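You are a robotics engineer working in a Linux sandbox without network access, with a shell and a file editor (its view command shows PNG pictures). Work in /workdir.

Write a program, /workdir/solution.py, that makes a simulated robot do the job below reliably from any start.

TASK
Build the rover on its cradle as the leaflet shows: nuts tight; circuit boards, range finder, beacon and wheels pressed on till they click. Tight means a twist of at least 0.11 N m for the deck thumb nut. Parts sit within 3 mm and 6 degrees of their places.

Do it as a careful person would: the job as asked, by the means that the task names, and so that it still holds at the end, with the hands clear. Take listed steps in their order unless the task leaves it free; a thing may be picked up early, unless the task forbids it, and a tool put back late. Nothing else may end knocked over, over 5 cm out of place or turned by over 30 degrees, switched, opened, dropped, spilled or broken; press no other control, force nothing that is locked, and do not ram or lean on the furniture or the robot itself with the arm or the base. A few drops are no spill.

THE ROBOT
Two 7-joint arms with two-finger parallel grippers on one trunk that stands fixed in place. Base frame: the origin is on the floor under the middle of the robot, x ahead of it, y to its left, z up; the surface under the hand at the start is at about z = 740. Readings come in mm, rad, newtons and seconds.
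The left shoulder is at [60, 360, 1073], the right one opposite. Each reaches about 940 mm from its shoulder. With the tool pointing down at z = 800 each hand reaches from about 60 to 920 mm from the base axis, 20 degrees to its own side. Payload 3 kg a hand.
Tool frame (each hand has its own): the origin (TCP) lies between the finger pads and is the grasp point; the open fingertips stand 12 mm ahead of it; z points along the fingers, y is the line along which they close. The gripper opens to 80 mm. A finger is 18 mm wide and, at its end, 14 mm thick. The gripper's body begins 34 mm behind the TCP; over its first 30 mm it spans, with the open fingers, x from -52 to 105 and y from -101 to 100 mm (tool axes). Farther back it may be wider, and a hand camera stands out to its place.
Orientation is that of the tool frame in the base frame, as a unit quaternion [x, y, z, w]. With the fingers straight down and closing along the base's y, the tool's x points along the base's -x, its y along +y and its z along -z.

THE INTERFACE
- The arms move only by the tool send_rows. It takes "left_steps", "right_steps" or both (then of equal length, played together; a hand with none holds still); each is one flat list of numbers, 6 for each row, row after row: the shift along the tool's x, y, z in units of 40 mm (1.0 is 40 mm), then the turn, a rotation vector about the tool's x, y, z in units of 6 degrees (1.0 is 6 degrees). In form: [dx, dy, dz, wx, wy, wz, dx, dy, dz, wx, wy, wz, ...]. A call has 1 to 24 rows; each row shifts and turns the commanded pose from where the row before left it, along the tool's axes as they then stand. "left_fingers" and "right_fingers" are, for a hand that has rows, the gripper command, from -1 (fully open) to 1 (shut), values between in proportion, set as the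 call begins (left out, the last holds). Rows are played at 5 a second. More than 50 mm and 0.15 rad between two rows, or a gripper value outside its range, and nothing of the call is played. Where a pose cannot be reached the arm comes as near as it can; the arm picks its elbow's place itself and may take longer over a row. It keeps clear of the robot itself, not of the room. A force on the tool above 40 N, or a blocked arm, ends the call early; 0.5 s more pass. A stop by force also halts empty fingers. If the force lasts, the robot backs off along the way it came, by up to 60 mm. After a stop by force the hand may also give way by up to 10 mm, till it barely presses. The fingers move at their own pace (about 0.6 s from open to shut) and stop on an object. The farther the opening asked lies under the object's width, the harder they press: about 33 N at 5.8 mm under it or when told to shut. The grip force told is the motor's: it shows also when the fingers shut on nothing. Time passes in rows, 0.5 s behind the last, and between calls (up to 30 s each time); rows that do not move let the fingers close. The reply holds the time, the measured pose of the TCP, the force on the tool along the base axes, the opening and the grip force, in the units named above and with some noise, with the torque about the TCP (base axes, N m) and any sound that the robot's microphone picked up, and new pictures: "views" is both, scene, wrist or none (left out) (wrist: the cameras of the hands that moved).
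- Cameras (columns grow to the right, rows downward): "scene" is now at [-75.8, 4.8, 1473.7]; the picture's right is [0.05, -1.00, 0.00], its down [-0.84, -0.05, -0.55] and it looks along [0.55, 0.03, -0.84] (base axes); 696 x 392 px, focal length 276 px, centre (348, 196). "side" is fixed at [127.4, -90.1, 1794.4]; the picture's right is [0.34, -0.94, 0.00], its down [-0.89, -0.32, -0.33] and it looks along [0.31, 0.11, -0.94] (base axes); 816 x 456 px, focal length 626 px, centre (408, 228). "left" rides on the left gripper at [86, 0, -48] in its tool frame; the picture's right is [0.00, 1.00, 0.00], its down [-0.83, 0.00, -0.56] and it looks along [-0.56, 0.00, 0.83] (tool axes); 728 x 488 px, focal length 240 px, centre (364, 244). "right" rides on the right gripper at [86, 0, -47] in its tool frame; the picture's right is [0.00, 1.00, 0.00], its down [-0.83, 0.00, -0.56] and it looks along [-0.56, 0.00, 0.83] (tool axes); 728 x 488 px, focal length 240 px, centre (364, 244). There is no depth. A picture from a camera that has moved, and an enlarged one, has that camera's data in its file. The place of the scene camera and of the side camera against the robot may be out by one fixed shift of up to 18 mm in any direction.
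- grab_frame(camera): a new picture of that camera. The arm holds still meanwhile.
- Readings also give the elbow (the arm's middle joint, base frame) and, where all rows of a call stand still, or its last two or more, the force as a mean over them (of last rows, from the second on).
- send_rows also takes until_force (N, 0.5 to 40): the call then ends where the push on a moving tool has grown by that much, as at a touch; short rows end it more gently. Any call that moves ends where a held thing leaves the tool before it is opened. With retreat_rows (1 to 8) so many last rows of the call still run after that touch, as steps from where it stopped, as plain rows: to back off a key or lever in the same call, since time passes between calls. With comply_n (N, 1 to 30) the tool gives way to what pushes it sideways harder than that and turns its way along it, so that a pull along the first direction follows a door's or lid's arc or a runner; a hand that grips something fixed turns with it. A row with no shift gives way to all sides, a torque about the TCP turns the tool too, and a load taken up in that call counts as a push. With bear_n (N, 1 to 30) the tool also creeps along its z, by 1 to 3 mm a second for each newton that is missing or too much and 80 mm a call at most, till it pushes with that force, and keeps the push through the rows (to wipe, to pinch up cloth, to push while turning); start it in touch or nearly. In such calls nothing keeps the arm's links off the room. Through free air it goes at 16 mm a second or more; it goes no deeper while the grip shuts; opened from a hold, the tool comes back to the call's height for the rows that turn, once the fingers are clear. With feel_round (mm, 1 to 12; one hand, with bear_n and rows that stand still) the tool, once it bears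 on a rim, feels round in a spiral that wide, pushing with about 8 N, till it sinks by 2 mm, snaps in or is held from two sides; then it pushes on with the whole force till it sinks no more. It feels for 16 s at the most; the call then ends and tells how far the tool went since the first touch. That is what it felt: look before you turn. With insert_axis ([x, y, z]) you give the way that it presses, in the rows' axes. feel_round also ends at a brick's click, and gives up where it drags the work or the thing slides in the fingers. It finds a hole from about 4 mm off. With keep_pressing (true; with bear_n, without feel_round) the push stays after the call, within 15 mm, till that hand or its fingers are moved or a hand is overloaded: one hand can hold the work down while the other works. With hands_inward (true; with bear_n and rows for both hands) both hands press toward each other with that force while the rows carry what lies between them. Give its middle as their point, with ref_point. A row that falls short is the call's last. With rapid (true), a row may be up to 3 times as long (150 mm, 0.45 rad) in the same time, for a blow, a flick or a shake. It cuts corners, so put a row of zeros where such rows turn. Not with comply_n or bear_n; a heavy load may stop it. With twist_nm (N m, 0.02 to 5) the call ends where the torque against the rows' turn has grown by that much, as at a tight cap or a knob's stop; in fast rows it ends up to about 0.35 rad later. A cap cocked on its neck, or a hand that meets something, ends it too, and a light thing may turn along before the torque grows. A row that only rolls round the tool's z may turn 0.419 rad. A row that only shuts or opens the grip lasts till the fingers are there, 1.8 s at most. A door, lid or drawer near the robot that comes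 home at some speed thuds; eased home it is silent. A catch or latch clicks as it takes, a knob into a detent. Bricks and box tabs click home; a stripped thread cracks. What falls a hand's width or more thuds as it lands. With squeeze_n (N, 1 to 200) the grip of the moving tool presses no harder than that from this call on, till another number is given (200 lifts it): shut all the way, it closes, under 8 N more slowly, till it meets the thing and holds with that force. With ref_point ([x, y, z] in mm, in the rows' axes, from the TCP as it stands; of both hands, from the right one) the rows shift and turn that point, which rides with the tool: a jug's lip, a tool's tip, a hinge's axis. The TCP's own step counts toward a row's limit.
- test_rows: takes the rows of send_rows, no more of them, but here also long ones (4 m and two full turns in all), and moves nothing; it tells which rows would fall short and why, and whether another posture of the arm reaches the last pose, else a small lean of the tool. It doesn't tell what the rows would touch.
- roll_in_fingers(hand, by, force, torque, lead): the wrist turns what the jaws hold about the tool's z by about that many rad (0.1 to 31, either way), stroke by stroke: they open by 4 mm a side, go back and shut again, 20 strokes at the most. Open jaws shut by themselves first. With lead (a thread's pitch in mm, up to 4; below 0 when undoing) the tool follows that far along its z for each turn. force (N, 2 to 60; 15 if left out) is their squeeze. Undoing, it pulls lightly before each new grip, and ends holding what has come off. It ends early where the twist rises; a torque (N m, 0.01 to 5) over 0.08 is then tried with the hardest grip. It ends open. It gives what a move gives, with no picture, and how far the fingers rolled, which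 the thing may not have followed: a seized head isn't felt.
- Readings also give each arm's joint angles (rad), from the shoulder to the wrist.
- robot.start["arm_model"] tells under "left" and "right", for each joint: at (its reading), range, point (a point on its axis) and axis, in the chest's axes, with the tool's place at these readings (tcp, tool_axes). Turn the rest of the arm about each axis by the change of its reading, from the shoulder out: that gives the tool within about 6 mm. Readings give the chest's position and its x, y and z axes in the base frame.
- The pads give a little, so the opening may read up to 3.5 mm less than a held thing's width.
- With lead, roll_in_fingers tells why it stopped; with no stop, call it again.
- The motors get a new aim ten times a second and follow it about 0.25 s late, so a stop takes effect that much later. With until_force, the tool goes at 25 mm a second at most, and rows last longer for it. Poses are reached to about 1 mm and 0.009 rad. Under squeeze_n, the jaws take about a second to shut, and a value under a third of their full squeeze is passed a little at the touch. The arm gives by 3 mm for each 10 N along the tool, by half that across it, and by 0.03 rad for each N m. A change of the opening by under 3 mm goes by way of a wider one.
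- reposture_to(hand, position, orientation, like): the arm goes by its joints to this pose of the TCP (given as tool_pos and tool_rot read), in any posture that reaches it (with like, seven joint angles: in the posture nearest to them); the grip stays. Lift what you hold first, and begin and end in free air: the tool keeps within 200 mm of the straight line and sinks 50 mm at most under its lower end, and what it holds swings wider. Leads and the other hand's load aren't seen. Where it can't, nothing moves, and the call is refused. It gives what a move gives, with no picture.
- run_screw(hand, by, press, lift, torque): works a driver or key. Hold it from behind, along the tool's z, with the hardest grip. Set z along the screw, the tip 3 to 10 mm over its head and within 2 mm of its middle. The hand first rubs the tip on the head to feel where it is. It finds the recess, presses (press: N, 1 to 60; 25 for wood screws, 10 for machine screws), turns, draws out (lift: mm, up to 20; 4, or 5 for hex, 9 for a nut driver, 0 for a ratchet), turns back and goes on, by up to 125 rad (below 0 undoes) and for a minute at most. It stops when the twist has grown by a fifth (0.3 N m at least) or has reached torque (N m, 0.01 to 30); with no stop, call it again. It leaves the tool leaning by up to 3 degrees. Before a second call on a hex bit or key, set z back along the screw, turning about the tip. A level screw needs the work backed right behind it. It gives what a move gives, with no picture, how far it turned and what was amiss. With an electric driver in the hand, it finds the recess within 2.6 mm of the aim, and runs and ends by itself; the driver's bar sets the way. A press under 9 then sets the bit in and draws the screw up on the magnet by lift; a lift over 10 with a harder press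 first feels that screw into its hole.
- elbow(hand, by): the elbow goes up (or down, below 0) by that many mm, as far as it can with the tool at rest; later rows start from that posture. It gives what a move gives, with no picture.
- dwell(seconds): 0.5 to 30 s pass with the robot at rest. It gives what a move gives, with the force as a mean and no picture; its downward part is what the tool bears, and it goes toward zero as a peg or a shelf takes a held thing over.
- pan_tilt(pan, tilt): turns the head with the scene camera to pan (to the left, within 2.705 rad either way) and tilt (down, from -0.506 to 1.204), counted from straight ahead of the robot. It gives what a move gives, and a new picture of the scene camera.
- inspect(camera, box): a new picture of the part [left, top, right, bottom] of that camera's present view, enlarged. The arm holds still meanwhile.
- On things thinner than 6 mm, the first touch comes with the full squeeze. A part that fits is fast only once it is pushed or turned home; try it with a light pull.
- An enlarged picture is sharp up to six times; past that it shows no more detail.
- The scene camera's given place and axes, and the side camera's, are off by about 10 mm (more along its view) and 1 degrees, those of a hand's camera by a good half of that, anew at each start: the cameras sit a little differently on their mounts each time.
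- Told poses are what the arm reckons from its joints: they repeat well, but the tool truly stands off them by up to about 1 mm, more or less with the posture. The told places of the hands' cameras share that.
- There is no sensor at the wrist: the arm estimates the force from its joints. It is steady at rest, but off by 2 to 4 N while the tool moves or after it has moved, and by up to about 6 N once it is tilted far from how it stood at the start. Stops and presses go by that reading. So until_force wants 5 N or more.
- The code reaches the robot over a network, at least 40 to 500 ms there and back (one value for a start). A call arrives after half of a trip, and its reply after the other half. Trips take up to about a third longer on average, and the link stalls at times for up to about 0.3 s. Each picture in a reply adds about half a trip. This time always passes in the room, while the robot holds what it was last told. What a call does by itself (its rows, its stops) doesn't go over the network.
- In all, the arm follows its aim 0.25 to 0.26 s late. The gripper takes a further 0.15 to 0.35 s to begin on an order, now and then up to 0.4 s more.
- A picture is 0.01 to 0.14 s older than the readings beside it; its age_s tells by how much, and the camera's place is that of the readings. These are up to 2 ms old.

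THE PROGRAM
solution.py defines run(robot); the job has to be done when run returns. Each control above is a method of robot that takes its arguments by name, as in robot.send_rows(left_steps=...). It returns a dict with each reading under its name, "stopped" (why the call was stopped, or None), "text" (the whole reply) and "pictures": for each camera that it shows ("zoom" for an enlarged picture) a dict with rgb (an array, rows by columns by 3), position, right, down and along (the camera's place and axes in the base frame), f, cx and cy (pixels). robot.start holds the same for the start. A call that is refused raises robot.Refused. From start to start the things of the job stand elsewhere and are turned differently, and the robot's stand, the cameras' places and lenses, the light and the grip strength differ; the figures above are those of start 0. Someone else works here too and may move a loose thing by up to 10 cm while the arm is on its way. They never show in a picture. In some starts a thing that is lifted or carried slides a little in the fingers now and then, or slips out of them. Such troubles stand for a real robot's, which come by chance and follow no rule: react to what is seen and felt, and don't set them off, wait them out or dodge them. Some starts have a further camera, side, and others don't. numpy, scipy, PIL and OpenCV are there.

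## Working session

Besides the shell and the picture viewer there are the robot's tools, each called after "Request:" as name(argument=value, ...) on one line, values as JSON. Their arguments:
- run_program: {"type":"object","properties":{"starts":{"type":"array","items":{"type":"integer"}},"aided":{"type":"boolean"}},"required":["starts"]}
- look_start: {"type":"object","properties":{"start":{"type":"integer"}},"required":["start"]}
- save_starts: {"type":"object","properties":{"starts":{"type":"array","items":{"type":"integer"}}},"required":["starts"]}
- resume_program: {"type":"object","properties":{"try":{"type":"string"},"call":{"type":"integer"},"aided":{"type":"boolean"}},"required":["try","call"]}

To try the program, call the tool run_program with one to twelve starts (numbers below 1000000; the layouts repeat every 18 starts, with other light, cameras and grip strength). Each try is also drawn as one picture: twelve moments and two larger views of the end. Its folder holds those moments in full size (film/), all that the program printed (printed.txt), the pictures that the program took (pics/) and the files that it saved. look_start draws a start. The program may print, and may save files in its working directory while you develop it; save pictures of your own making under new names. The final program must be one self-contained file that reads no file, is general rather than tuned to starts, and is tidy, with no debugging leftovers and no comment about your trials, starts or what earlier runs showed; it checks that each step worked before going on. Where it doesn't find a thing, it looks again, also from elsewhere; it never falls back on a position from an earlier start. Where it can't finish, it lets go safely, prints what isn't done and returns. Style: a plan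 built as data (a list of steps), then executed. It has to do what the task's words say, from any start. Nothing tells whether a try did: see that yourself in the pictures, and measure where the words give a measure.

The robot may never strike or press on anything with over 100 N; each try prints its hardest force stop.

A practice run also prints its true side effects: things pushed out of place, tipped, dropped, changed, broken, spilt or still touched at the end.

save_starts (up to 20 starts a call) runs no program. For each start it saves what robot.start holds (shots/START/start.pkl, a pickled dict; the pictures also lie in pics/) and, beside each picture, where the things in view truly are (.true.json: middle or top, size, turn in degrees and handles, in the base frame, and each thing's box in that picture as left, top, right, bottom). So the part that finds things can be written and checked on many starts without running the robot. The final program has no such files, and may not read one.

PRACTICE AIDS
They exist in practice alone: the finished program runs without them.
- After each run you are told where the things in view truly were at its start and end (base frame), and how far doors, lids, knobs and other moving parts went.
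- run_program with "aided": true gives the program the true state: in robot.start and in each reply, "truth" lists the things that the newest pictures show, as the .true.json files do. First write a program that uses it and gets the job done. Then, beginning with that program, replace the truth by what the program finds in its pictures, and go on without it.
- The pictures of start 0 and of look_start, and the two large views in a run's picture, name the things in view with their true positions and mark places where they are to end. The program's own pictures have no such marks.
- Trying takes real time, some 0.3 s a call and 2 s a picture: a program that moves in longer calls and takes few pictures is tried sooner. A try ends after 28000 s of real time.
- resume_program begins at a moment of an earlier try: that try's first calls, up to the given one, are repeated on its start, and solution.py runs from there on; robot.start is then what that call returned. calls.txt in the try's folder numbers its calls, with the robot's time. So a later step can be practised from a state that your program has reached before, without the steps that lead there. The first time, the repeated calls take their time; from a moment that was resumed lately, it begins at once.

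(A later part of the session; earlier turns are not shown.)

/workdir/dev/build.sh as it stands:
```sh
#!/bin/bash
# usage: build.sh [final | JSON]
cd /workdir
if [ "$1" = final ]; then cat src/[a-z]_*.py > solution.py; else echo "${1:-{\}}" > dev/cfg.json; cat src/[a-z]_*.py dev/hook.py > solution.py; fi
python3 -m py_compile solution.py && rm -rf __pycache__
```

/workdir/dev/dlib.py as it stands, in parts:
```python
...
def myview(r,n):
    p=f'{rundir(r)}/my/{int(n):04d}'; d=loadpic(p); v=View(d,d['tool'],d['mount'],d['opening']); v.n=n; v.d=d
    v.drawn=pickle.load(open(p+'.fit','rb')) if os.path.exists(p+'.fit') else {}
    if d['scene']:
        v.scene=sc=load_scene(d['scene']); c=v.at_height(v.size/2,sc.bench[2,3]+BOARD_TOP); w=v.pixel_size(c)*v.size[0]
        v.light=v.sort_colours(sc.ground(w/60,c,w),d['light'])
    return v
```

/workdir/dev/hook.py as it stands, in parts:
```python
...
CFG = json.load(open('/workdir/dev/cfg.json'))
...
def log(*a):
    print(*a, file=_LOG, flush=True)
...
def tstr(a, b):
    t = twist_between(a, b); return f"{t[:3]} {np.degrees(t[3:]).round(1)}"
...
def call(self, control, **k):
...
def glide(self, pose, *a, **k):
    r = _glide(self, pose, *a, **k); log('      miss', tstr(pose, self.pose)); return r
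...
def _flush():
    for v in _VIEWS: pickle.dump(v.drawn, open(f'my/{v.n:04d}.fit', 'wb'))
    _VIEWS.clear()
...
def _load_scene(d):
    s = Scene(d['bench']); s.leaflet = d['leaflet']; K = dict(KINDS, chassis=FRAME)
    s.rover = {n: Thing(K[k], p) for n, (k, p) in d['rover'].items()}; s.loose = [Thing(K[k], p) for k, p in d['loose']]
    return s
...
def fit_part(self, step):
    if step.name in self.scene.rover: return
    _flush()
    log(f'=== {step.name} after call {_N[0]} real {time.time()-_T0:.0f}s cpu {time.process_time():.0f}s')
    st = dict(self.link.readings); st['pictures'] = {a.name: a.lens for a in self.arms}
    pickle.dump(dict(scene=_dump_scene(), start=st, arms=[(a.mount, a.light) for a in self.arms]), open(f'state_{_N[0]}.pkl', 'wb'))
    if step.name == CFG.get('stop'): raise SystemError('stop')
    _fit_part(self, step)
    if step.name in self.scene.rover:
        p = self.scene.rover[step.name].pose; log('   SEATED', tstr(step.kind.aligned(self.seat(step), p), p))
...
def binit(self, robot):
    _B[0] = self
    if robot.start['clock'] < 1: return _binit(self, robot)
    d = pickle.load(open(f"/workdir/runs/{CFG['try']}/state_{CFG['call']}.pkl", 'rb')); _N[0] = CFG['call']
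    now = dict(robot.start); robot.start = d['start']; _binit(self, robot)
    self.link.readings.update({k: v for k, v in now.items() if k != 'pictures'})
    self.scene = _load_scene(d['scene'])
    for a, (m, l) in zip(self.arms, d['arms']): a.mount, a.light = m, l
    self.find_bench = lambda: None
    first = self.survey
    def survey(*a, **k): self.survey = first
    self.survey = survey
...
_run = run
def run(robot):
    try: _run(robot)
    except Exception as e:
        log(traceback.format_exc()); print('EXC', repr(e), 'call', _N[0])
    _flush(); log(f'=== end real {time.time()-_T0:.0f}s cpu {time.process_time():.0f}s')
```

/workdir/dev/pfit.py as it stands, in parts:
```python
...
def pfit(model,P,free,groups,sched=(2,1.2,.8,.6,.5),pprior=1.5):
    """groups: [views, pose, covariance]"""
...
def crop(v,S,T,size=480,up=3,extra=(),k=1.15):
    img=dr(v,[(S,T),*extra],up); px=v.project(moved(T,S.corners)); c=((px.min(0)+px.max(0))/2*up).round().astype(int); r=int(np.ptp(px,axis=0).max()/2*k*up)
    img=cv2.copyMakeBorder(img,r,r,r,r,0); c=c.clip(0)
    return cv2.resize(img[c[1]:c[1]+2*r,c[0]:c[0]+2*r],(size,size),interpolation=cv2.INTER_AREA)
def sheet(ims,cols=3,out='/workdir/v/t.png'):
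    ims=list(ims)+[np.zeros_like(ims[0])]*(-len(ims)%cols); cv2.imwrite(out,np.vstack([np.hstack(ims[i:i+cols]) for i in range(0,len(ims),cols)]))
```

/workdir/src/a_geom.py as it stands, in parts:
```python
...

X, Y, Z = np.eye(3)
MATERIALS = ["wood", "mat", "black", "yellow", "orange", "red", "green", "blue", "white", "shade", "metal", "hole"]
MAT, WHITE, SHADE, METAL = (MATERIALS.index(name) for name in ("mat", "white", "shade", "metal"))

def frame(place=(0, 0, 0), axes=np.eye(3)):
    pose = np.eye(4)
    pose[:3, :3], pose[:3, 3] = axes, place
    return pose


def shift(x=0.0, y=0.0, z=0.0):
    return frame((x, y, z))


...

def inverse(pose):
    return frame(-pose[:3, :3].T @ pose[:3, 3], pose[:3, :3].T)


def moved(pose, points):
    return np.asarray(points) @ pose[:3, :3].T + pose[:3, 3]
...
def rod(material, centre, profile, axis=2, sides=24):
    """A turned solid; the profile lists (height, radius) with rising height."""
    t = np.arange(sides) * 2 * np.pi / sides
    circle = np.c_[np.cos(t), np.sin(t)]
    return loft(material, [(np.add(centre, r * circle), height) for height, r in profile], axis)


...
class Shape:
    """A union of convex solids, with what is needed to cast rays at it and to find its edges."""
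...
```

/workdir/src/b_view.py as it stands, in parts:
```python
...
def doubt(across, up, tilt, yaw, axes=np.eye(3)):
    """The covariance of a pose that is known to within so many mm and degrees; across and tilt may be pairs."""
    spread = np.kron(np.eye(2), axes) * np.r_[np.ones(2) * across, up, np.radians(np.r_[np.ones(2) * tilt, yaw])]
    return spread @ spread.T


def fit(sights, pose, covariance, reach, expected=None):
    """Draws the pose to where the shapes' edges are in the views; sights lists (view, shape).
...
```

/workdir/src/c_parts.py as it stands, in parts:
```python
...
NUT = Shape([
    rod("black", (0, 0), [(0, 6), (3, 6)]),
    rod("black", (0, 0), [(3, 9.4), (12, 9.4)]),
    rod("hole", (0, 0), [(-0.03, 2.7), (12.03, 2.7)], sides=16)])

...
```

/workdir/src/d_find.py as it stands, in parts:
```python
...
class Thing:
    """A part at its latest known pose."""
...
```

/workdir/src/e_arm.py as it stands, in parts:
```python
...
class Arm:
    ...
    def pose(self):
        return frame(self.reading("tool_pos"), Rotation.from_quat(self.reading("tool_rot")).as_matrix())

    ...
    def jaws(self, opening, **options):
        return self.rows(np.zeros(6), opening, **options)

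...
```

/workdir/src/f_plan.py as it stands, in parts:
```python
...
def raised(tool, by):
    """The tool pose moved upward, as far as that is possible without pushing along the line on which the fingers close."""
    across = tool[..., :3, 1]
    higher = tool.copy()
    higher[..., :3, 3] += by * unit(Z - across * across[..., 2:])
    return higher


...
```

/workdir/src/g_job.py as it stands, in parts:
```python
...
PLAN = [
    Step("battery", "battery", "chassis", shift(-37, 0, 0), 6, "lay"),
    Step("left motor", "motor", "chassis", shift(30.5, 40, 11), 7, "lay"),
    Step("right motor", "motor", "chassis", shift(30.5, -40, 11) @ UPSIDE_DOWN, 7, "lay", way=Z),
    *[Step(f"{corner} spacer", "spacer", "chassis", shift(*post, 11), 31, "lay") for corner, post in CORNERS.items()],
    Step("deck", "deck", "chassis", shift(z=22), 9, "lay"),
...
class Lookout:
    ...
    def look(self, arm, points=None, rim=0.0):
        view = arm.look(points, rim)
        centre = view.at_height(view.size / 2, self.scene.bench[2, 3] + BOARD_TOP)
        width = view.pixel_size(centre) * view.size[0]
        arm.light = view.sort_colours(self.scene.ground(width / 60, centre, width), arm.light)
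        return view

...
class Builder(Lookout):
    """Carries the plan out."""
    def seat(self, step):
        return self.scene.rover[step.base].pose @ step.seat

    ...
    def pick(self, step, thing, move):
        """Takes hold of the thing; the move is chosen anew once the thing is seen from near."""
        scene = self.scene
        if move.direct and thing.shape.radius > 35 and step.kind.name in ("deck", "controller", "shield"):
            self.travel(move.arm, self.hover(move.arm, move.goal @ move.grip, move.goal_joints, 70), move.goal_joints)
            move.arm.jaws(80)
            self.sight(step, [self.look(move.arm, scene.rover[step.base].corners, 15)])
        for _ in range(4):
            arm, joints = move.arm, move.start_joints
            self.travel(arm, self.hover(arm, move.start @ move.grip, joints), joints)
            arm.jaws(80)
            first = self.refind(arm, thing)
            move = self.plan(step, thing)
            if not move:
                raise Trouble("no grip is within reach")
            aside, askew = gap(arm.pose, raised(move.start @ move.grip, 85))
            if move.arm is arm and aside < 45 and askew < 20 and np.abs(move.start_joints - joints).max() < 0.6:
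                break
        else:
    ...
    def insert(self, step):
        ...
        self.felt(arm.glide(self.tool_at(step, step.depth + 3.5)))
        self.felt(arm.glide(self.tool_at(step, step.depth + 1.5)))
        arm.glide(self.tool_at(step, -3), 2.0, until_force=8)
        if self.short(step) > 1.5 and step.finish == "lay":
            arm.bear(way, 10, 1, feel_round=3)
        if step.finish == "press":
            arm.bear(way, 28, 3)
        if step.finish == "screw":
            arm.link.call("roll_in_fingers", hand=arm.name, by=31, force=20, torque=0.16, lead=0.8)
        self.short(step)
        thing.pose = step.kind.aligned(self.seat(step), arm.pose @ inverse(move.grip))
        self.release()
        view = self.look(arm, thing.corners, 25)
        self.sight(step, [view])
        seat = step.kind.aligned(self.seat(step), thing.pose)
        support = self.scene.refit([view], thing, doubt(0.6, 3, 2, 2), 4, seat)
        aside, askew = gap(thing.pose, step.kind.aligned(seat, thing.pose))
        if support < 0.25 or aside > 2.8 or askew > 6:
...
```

```bash
cd /workdir; cat > dev/t.py <<'EOF'
exec(open('/workdir/dev/pfit.py').read())
for n in (200,214,216,223):
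    v=myview('011',n); sc=v.scene
    print(n,[f'{np.abs(t.pose[:3,:3]@t.pose[:3,:3].T-np.eye(3)).max():.0e}' for t in sc.rover.values()])
EOF
python3 dev/t.py
```

```text
200 ['7e-04', '7e-04', '7e-04', '7e-04', '7e-04', '7e-04', '7e-04', '7e-04']
214 ['2e-03', '2e-03', '2e-03', '2e-03', '2e-03', '2e-03', '2e-03', '2e-03', '7e-04']
216 ['6e-03', '6e-03', '6e-03', '6e-03', '6e-03', '6e-03', '6e-03', '6e-03', '5e-03']
223 ['2e-02', '2e-02', '2e-02', '2e-02', '2e-02', '2e-02', '2e-02', '2e-02', '2e-02']
```

```bash
cd /workdir; python3 - <<'EOF'
p='src/a_geom.py'; s=open(p).read()
s=s.replace('''def inverse(pose):
    return frame(-pose[:3, :3].T @ pose[:3, 3], pose[:3, :3].T)


''','').replace('''X, Y, Z = np.eye(3)
''','''X, Y, Z = np.eye(3)
inverse = np.linalg.inv
''')
open(p,'w').write(s)
p='dev/hook.py'; s=open(p).read()
s=s.replace('''state_{CFG['call']}.pkl", 'rb'))''','''state_{CFG.get('state', CFG['call'])}.pkl", 'rb'))''')
s=s.replace('''    s.rover = {n: Thing(K[k], p) for n''','''    s.rover = {n: Thing(K[k], frame(p[:3, 3], Rotation.from_matrix(p[:3, :3]).as_matrix())) for n''')
s=s.replace('''    try: _run(robot)
''','''    try:
        if CFG.get('exp'): exec(open('/workdir/dev/' + CFG['exp']).read(), dict(globals(), b=Builder(robot), robot=robot))
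        else: _run(robot)
''')
open(p,'w').write(s)
EOF
tail -1 runs/011_start9/log.txt
cat > dev/x1.py <<'EOF'
arm=b.arms[1]; sc=b.scene; step=PLAN[8]; seat=b.seat(step)
def measure():
    p=arm.pose; arm.jaws(34); arm.glide(raised(p,30)); v=b.look(arm,seat[:3,3],30)
    best=None
    for z in (0,2,4,6):
        t=Thing(step.kind,seat@shift(z=z)); v.hiders=v.hand
        P,C,s=fit([(v,NUT)],t.pose,doubt(.3,3,2,1),1.5)
        if best is None or s>best[0]: best=(s,P)
    v.drawn['nut']=('nut',best[1]); log('   NUT',round(best[0],2),tstr(seat,best[1])); return p
for i in range(4):
    t0=time.time()
    r=b.link.call('roll_in_fingers',hand='right',by=[6.3,31,31,31][i],force=20,torque=.16,lead=.8)
    log(r['text'] if i==0 else [l for l in r['text'].split('\n') if not l.startswith(_ROUTINE)], 'real',time.time()-t0)
    p=measure(); arm.glide(p)
    if r['stopped']: break
EOF
dev/build.sh '{"try":"011_start9","call":219,"state":200,"exp":"x1.py"}'
```

```text
=== end real 578s cpu 14s
```

Request:
resume_program(try="011_start9", call=219)

```text
start 9: the program ran to its end; ended at 442 s after 15 calls; force stops 0; side effects: none; picture: runs/012_start9/film.png
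truly, at the start (base frame, mm): gear motor middle [531.0, 106.0, 759.0], turned 86.0 degrees; gear motor middle [532.0, -205.0, 759.0], turned 94.0 degrees; battery pack middle [619.0, -285.0, 757.0], turned 127.0 degrees; deck spacer middle [692.0, 87.0, 759.0], turned -97.0 degrees; deck spacer middle [621.0, 65.0, 759.0], turned -162.0 degrees; deck spacer middle [578.0, 323.0, 751.0], turned -10.0 degrees; deck spacer middle [421.0, 74.0, 759.0], turned -105.0 degrees; rover deck middle [590.0, 212.0, 764.0], turned -90.0 degrees; deck thumb nut middle [447.0, -87.0, 754.0], turned -49.0 degrees; deck thumb nut middle [495.0, -360.0, 754.0], turned -158.0 degrees; deck thumb nut middle [750.0, -297.0, 746.0], turned -116.0 degrees; deck thumb nut middle [428.0, -164.0, 754.0], turned 91.0 degrees; rover controller middle [425.0, -421.0, 754.0], turned 28.0 degrees; motor shield middle [387.0, -280.0, 757.0], turned -59.0 degrees; range finder middle [572.0, 46.0, 769.0], turned -95.0 degrees; rover beacon middle [471.0, 92.0, 765.0], turned 96.0 degrees
truly, at the end (base frame, mm): gear motor middle [611.0, -3.0, 787.0], turned 60.0 degrees; gear motor middle [610.0, -97.0, 787.0], turned 119.0 degrees; battery pack middle [543.0, -50.0, 785.0], turned -90.0 degrees; deck spacer middle [656.0, -90.0, 787.0], turned -110.0 degrees; deck spacer middle [656.0, -11.0, 787.0], turned 149.0 degrees; deck spacer middle [504.0, -89.0, 787.0], turned -62.0 degrees; deck spacer middle [504.0, -9.0, 787.0], turned -120.0 degrees; rover deck middle [580.0, -50.0, 805.0], turned -90.0 degrees; deck thumb nut middle [656.0, -11.0, 807.0], turned -90.0 degrees; deck thumb nut middle [495.0, -360.0, 754.0], turned -158.0 degrees; deck thumb nut middle [750.0, -297.0, 746.0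], turned -116.0 degrees; deck thumb nut middle [428.0, -164.0, 754.0], turned 91.0 degrees; rover controller middle [425.0, -421.0, 754.0], turned 28.0 degrees; motor shield middle [387.0, -280.0, 757.0], turned -59.0 degrees; range finder middle [572.0, 46.0, 769.0], turned -95.0 degrees; rover beacon middle [471.0, 92.0, 765.0], turned 96.0 degrees
```

```bash
cd /workdir; grep -v "miss\|repost" $(ls -d runs/* | tail -1)/log.txt | cut -c1-420
```

```text
#220 306s roll_i r  {'by': 6.3, 'force': 20, 'torque': 0.16, 'lead': 0.8} -> [655.6, -10.7, 823.9] F[-1.5, 2.7, -0.2] T[-0.24, -0.3, -0.02] w31.0 g0.1 fingers rolled: 6.301 strokes: 4 KEY fingers rolled KEY strokes
clock: 306.1
left_tool_pos: [400.0, 399.8, 1180.0]
left_tool_rot: [0.218, 0.976, 0.002, -0.001]
left_contact_force: [0.3, 0.1, 1.0]
left_mean force: [0.25, -0.12, 1.36]
left_wrist_torque: [0.06, 0.08, 0.04]
left_gripper_width: 52.6
left_grasp_force: 0.1
left_joint angles: [-0.103, -0.693, -0.009, 2.428, -0.01, 1.405, -0.548]
left_elbow: [-78.0, 345.9, 1368.9]
right_tool_pos: [655.6, -10.7, 823.9]
right_tool_rot: [-0.117, 0.993, -0.005, 0.018]
right_contact_force: [-1.5, 2.7, -0.2]
right_mean force: [-1.34, 2.77, -0.45]
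right_wrist_torque: [-0.24, -0.3, -0.02]
right_gripper_width: 31.0
right_grasp_force: 0.1
right_joint angles: [0.52, 0.737, 0.016, 1.649, -0.052, 0.726, 0.333]
right_elbow: [297.1, -223.0, 1252.0]
chest position: [0.2, -0.1, 1072.9]
chest axes: [[1.0, 0.0, 0.0], [0.0, 1.0, 0.0], [0.0, 0.0, 1.0]]
head pan, tilt: [-0.084, 0.88]
fingers rolled: 6.301
strokes: 4 real 38.56867480278015
#221 307s send_r r 1 {'right_fingers': 0.15} -> [655.6, -10.7, 823.9] F[-1.6, 2.9, -0.2] T[-0.25, -0.31, -0.02] w34.0 g0.1
#222 308s send_r r 2  -> [655.6, -10.0, 854.4] F[-3.5, 0.2, -2.2] T[-0.04, -0.37, 0.0] w34.0 g0.1
   NUT 0.22 [ 0.13 -0.59  3.33] [1.9 1.5 0. ]
#224 310s send_r r 2  -> [655.5, -10.7, 823.2] F[-3.6, 0.6, 0.5] T[0.02, -0.38, -0.01] w34.0 g0.1
#225 370s roll_i r  {'by': 31, 'force': 20, 'torque': 0.16, 'lead': 0.8} -> [656.6, -11.4, 822.0] F[-2.8, 1.3, 0.0] T[-0.04, -0.27, 0.11] w30.8 g0.0 fingers rolled: 17.628 strokes: 7 KEY fingers rolled KEY strokes
['fingers rolled: 17.628', 'strokes: 7'] real 104.47033214569092
#226 372s send_r r 1 {'right_fingers': 0.15} -> [656.5, -11.4, 822.0] F[-2.7, 1.6, 0.0] T[-0.07, -0.26, 0.12] w33.6 g0.1
#227 373s send_r r 2  -> [655.7, -11.5, 851.2] F[-2.2, 1.5, -0.2] T[-0.05, -0.21, -0.03] w33.6 g0.2
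   NUT 0.38 [ 0.63 -0.12  2.31] [3.3 1.1 0.1]
#229 374s send_r r 2  -> [657.3, -10.9, 822.8] F[-3.1, 0.2, -0.8] T[-0.02, -0.44, -0.08] w33.6 g0.1
#230 438s roll_i r  {'by': 31, 'force': 20, 'torque': 0.16, 'lead': 0.8} -> [656.6, -10.5, 821.5] F[-2.6, -0.5, -2.0] T[0.04, -0.25, 0.01] w30.6 g0.2 fingers rolled: 14.242 strokes: 7 STOP<the twist at the wrist rose to the torque asked for> KEY fingers rolled KEY strokes
['fingers rolled: 14.242', 'strokes: 7', 'stopped: the twist at the wrist rose to the torque asked for'] real 144.60395050048828
#231 439s send_r r 1 {'right_fingers': 0.15} -> [656.6, -10.5, 821.5] F[-3.0, -0.5, -2.1] T[0.05, -0.31, 0.02] w33.6 g0.1
#232 440s send_r r 2  -> [656.0, -11.1, 850.9] F[-3.3, -0.8, -2.0] T[0.06, -0.31, 0.03] w33.6 g0.0
   NUT 0.3 [ 0.35 -0.6  -1.32] [ 2.3  2.7 -0.1]
#234 442s send_r r 2  -> [657.5, -10.1, 822.5] F[-1.9, 0.3, -0.1] T[-0.04, -0.31, -0.07] w33.6 g0.1
=== end real 525s cpu 1s
```

```bash
cd /workdir; cat > dev/t.py <<'EOF'
exec(open('/workdir/dev/pfit.py').read())
def model(P): return [rod("black", (0, 0), [(0, P['r0']), (P['h0'], P['r0'])]), rod("black", (0, 0), [(P['h0'], P['R']), (P['H'], P['R'])]), rod("hole", (0, 0), [(-0.03, P['r']), (P['H']+.03, P['r'])], sides=16)]
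gs=[]
for r,ns,T,C in (('011',(204,206),shift(446.5,-87.4,747.8),doubt(2,.2,.1,1)),('011',(223,),shift(656,-10.5,804),doubt(2,2,2,1)),('012',(223,),shift(656,-10.5,804.3),doubt(2,2,2,1)),('012',(228,),shift(656,-10.5,802.5),doubt(2,2,2,1)),('012',(233,),shift(656,-10.5,800.5),doubt(2,1,1,1))):
    vs=[myview(r,n) for n in ns]
    for v in vs: v.hiders=v.hand
    gs.append((vs,T,C))
P,G=pfit(model,dict(R=9.4,H=12,r=2.7,r0=6,h0=3),['R','H','r','h0'],gs)
S=Shape(model(P)); sheet([crop(v,S,g['pose'],k=1.4) for g in G for v in g['views']])
EOF
python3 dev/t.py
```

```text
R=9.68 H=11.24(±0.3) r=2.88 h0=3.18(±0.3)
   [446.2  -87.32 747.81] [ 0.02 -0.02 -0.78] [0.54 0.46]
   [656.01 -11.44 802.14] [-0.86 -0.49  0.31] [0.53]
   [655.26 -11.55 805.3 ] [-3.59  3.   -0.24] [0.54]
   [656.68  -9.76 802.99] [ 4.71 -0.05  0.05] [0.55]
   [656.04 -10.87 800.16] [-1.4   3.17 -0.01] [0.47]
```

View /workdir/v/t.png

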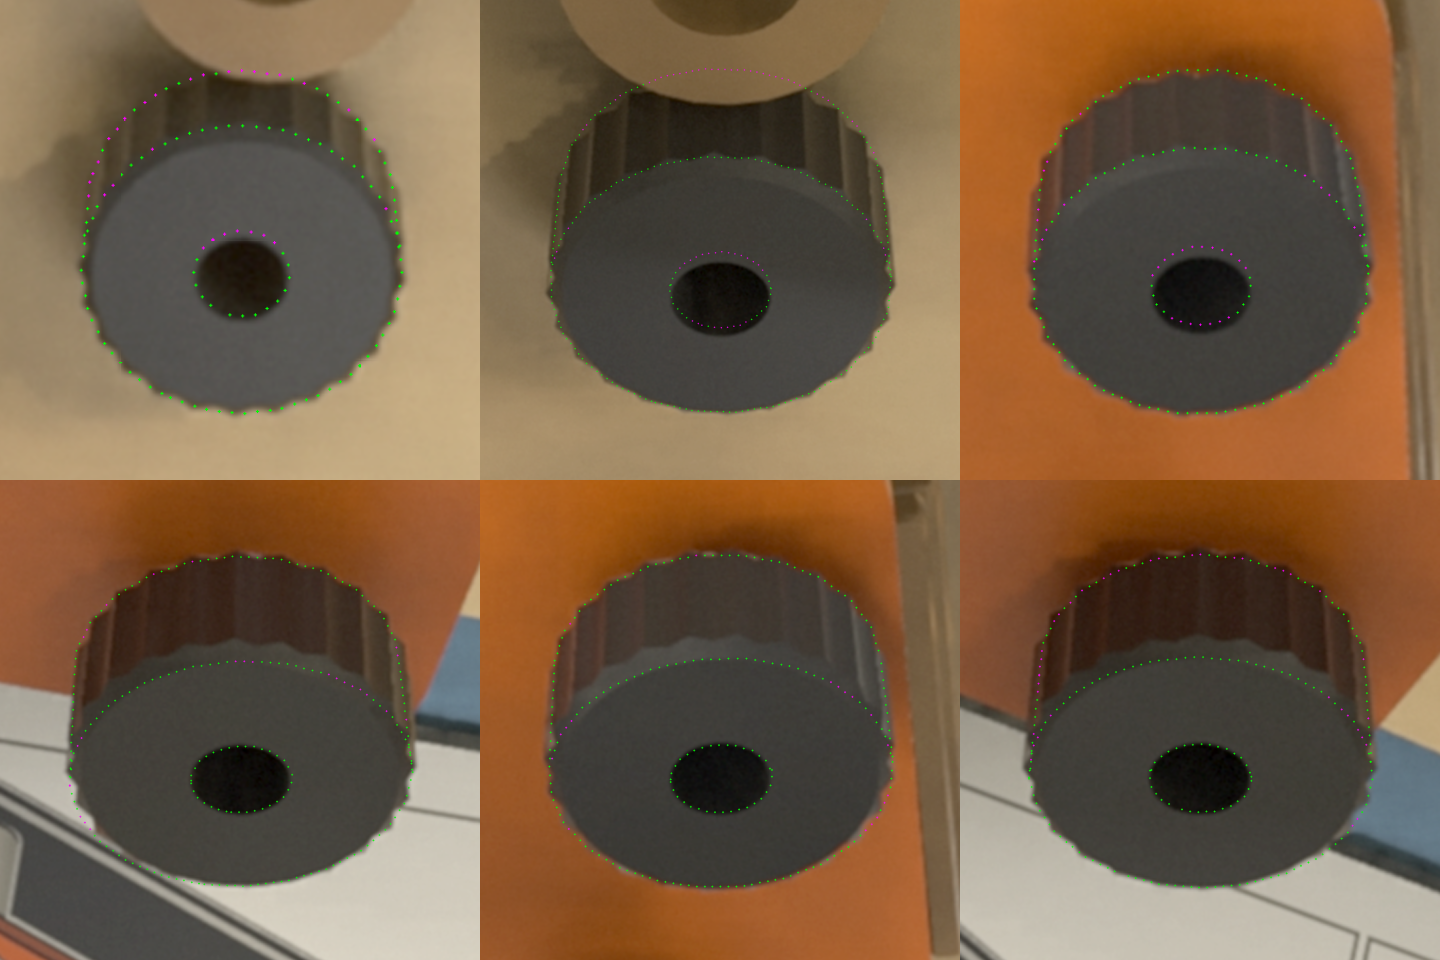

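```bash
cd /workdir; python3 - <<'EOF'
s=open('dev/t.py').read()
s=s.replace("""rod("black", (0, 0), [(P['h0'], P['R']), (P['H'], P['R'])]),""","""rod("black", (0, 0), [(P['h0'], P['R']), (P['h1'], P['R']), (P['H'], P['Rt'])]),""")
s=s.replace("dict(R=9.4,H=12,r=2.7,r0=6,h0=3),['R','H','r','h0']","dict(R=9.7,H=12,r=2.8,r0=6,h0=3,h1=11,Rt=9.1),['R','h1','r','h0','Rt']")
open('dev/t.py','w').write(s)
EOF
python3 dev/t.py
```

```text
R=9.74 h1=11.05 r=2.79 h0=3.99 Rt=9.03
   [446.23 -87.29 747.79] [-0.01  0.04 -0.94] [0.59 0.57]
   [655.94 -11.11 802.95] [-4.75  0.4  -0.01] [0.39]
   [655.21 -11.09 804.99] [-0.29  0.96  0.23] [0.6]
   [656.7   -9.88 802.74] [ 1.26 -0.08  0.45] [0.62]
   [655.4  -11.4  800.74] [-0.52  0.68 -0.15] [0.59]
```

View /workdir/v/t.png

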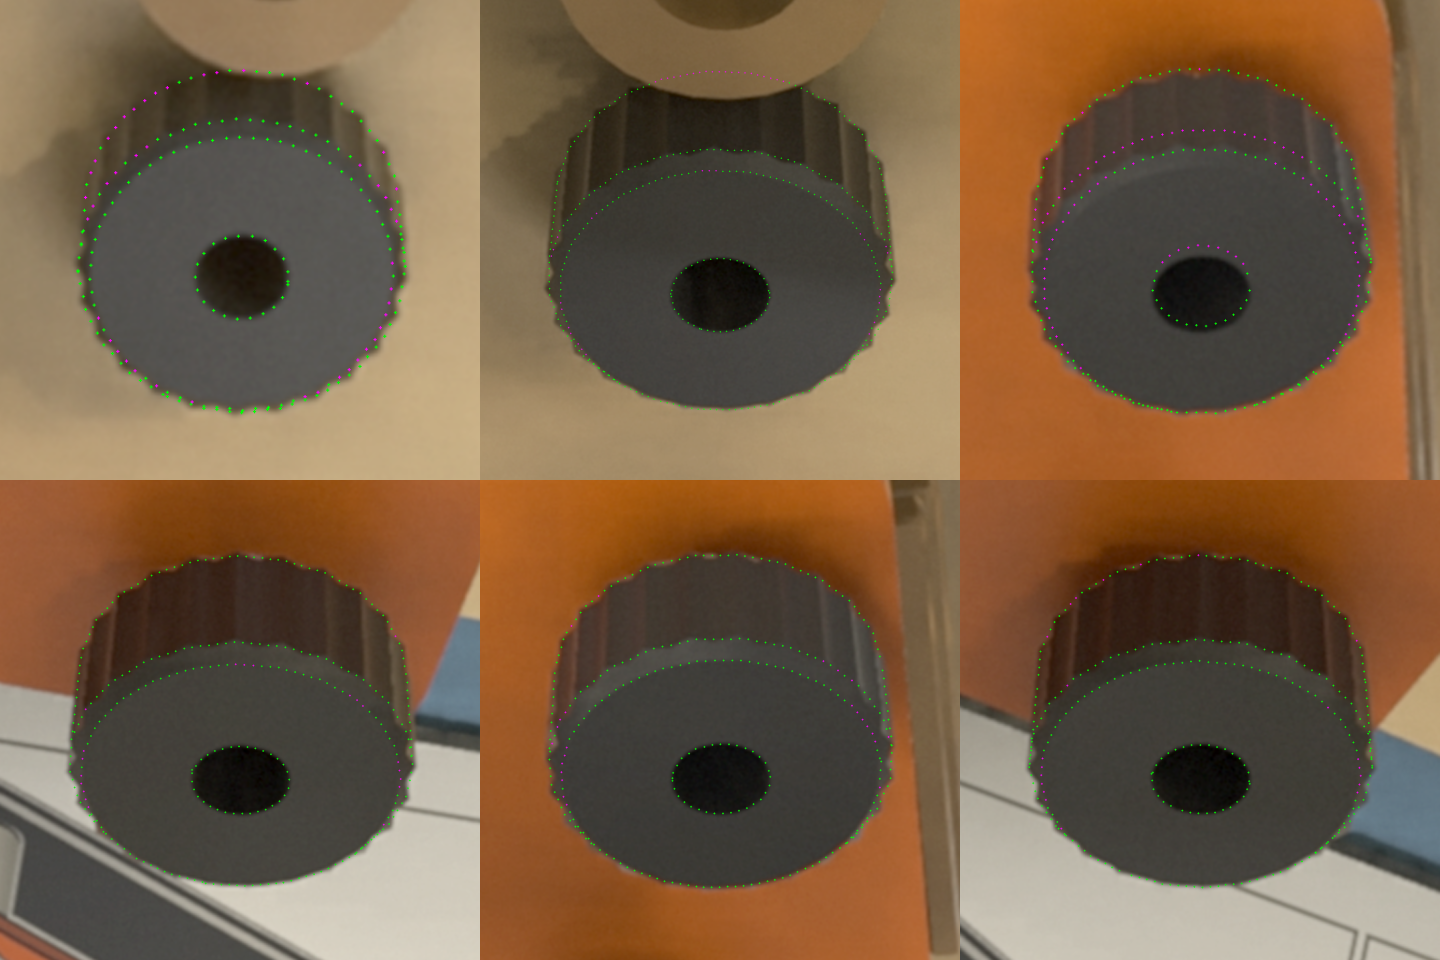

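```bash
cd /workdir; python3 - <<'EOF'
p='src/c_parts.py'; s=open(p).read()
s=s.replace('rod("black", (0, 0), [(3, 9.4), (12, 9.4)]),','rod("black", (0, 0), [(3, 9), (4, 9.7), (11, 9.7), (12, 9)]),').replace('[(-0.03, 2.7), (12.03, 2.7)]','[(-0.03, 2.8), (12.03, 2.8)]')
open(p,'w').write(s)
p='src/g_job.py'; s=open(p).read()
s=s.replace('''            arm.link.call("roll_in_fingers", hand=arm.name, by=31, force=20, torque=0.16, lead=0.8)
''','''            for _ in range(4):
                if arm.link.call("roll_in_fingers", hand=arm.name, by=31, force=20, torque=0.17, lead=0.8)["stopped"]:
                    break
''')
open(p,'w').write(s)
p='dev/hook.py'; s=open(p).read()
s=s.replace("    if step.name in self.scene.rover: return\n    _flush()","    if step.name in self.scene.rover or any(w in step.name for w in CFG.get('skip', ())): return\n    _flush()")
open(p,'w').write(s)
EOF
dev/build.sh '{"try":"011_start9","call":200,"skip":["nut"]}'
```

```text
(no output)
```

Request:
resume_program(try="011_start9", call=200)

```text
start 9: the program ran to its end; ended at 269 s after 4 calls; force stops 0; side effects: none; picture: runs/013_start9/film.png
truly, at the start (base frame, mm): gear motor middle [531.0, 106.0, 759.0], turned 86.0 degrees; gear motor middle [532.0, -205.0, 759.0], turned 94.0 degrees; battery pack middle [619.0, -285.0, 757.0], turned 127.0 degrees; deck spacer middle [692.0, 87.0, 759.0], turned -97.0 degrees; deck spacer middle [621.0, 65.0, 759.0], turned -162.0 degrees; deck spacer middle [578.0, 323.0, 751.0], turned -10.0 degrees; deck spacer middle [421.0, 74.0, 759.0], turned -105.0 degrees; rover deck middle [590.0, 212.0, 764.0], turned -90.0 degrees; deck thumb nut middle [447.0, -87.0, 754.0], turned -49.0 degrees; deck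 thumb nut middle [495.0, -360.0, 754.0], turned -158.0 degrees; deck thumb nut middle [750.0, -297.0, 746.0], turned -116.0 degrees; deck thumb nut middle [428.0, -164.0, 754.0], turned 91.0 degrees; rover controller middle [425.0, -421.0, 754.0], turned 28.0 degrees; motor shield middle [387.0, -280.0, 757.0], turned -59.0 degrees; range finder middle [572.0, 46.0, 769.0], turned -95.0 degrees; rover beacon middle [471.0, 92.0, 765.0], turned 96.0 degrees
truly, at the end (base frame, mm): gear motor middle [610.0, -3.0, 787.0], turned 72.0 degrees; gear motor middle [610.0, -97.0, 787.0], turned 109.0 degrees; battery pack middle [542.0, -50.0, 785.0], turned -90.0 degrees; deck spacer middle [692.0, 88.0, 759.0], turned -90.0 degrees; deck spacer middle [655.0, -10.0, 787.0], turned 150.0 degrees; deck spacer middle [504.0, -90.0, 787.0], turned -58.0 degrees; deck spacer middle [503.0, -11.0, 787.0], turned -108.0 degrees; rover deck middle [587.0, 211.0, 764.0], turned -89.0 degrees; deck thumb nut middle [447.0, -87.0, 754.0], turned -49.0 degrees; deck thumb nut middle [495.0, -360.0, 754.0], turned -158.0 degrees; deck thumb nut middle [750.0, -297.0, 746.0], turned -116.0 degrees; deck thumb nut middle [428.0, -164.0, 754.0], turned 91.0 degrees; rover controller middle [425.0, -421.0, 754.0], turned 28.0 degrees; motor shield middle [386.0, -280.0, 757.0], turned -59.0 degrees; range finder middle [572.0, 46.0, 769.0], turned -95.0 degrees; rover beacon middle [471.0, 92.0, 765.0], turned 96.0 degrees
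EXC Trouble('the rover is not as expected') call 204
```

```bash
cd /workdir; grep -v "miss\|repost" $(ls -d runs/* | tail -1)/log.txt | sed 's/ T\[[^]]*\]//' | cut -c1-300
```

```text
=== controller after call 200 real 253s cpu 1s
   plan right controller direct=True w=56 take [ 425.58 -423.87  758.8 ] [177.7  -4.9 118.6] leave [576.64 -49.18 820.07] [-180.    -0.     0.1] q=[ 0.54  0.54 -0.    2.01 -0.    0.59 -2.6 ] 0.1s
#203 268s send_r r 1 {'right_fingers': -1.0} -> [576.4, -48.9, 890.1] F[-1.6, 0.2, -2.2] w80.0 g0.1
   rover v[204] s=0.12 d=[ 0.03 -0.86 -0.55] [-0.1 -0.  -0. ] at [579.45 -50.02 775.06] [-0.1 -0.1  0.3]
   !! TROUBLE the rover is not as expected
Traceback (most recent call last):
  File "solution.py", line 1573, in run
    else: _run(robot)
          ~~~~^^^^^^^
  File "solution.py", line 1448, in run
    builder.fit_part(step)
    ~~~~~~~~~~~~~~~~^^^^^^
  File "solution.py", line 1551, in fit_part
    _fit_part(self, step)
    ~~~~~~~~~^^^^^^^^^^^^
  File "solution.py", line 1436, in fit_part
    self.pick(step, *self.choose(step))
    ~~~~~~~~~^^^^^^^^^^^^^^^^^^^^^^^^^^
  File "solution.py", line 1309, in pick
    self.sight(step, [self.look(move.arm, scene.rover[step.base].corners, 15)])
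    ~~~~~~~~~~^^^^^^^^^^^^^^^^^^^^^^^^^^^^^^^^^^^^^^^^^^^^^^^^^^^^^^^^^^^^^^^^^
  File "solution.py", line 1360, in sight
    raise Trouble("the rover is not as expected")
<run_path>.Trouble: the rover is not as expected

=== end real 265s cpu 1s
```

```bash
cd /workdir; paste <(sed -n '108,200p' runs/011_start9/calls.txt) <(sed -n '108,200p' runs/013_start9/calls.txt) | awk 'NR%4==1'; ls runs/013_start9 runs/013_start9/pics | head -30
```

```text
108 139.9 s send_rows	108 139.9 s send_rows
112 153.0 s send_rows	112 152.4 s send_rows
116 162.2 s send_rows	116 161.5 s send_rows
120 165.9 s send_rows	120 165.3 s send_rows
124 171.8 s reposture_to	124 170.0 s reposture_to
128 173.9 s inspect	128 172.2 s inspect
132 181.7 s send_rows	132 176.7 s send_rows
136 186.7 s send_rows	136 182.4 s send_rows
140 190.1 s send_rows	140 186.3 s send_rows
144 195.2 s reposture_to	144 191.2 s reposture_to
148 197.4 s inspect	148 193.3 s inspect
152 204.3 s send_rows	152 205.4 s send_rows
156 210.1 s reposture_to	156 211.2 s reposture_to
160 215.7 s send_rows	160 217.1 s send_rows
164 219.8 s send_rows	164 221.2 s send_rows
168 223.9 s inspect	168 225.3 s inspect
172 227.3 s send_rows	172 228.5 s send_rows
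176 234.0 s inspect	176 232.2 s inspect
180 240.6 s reposture_to	180 238.9 s reposture_to
184 243.4 s inspect	184 241.8 s inspect
188 248.7 s send_rows	188 247.5 s send_rows
192 253.6 s inspect	192 252.3 s inspect
196 256.8 s send_rows	196 255.7 s send_rows
200 261.7 s inspect	200 260.1 s inspect
runs/013_start9:
calls.txt
film
film.png
log.txt
my
pics
printed.txt
solution.py
state_200.pkl

runs/013_start9/pics:
233_zoom.json
233_zoom.png
237_zoom.json
237_zoom.png
```

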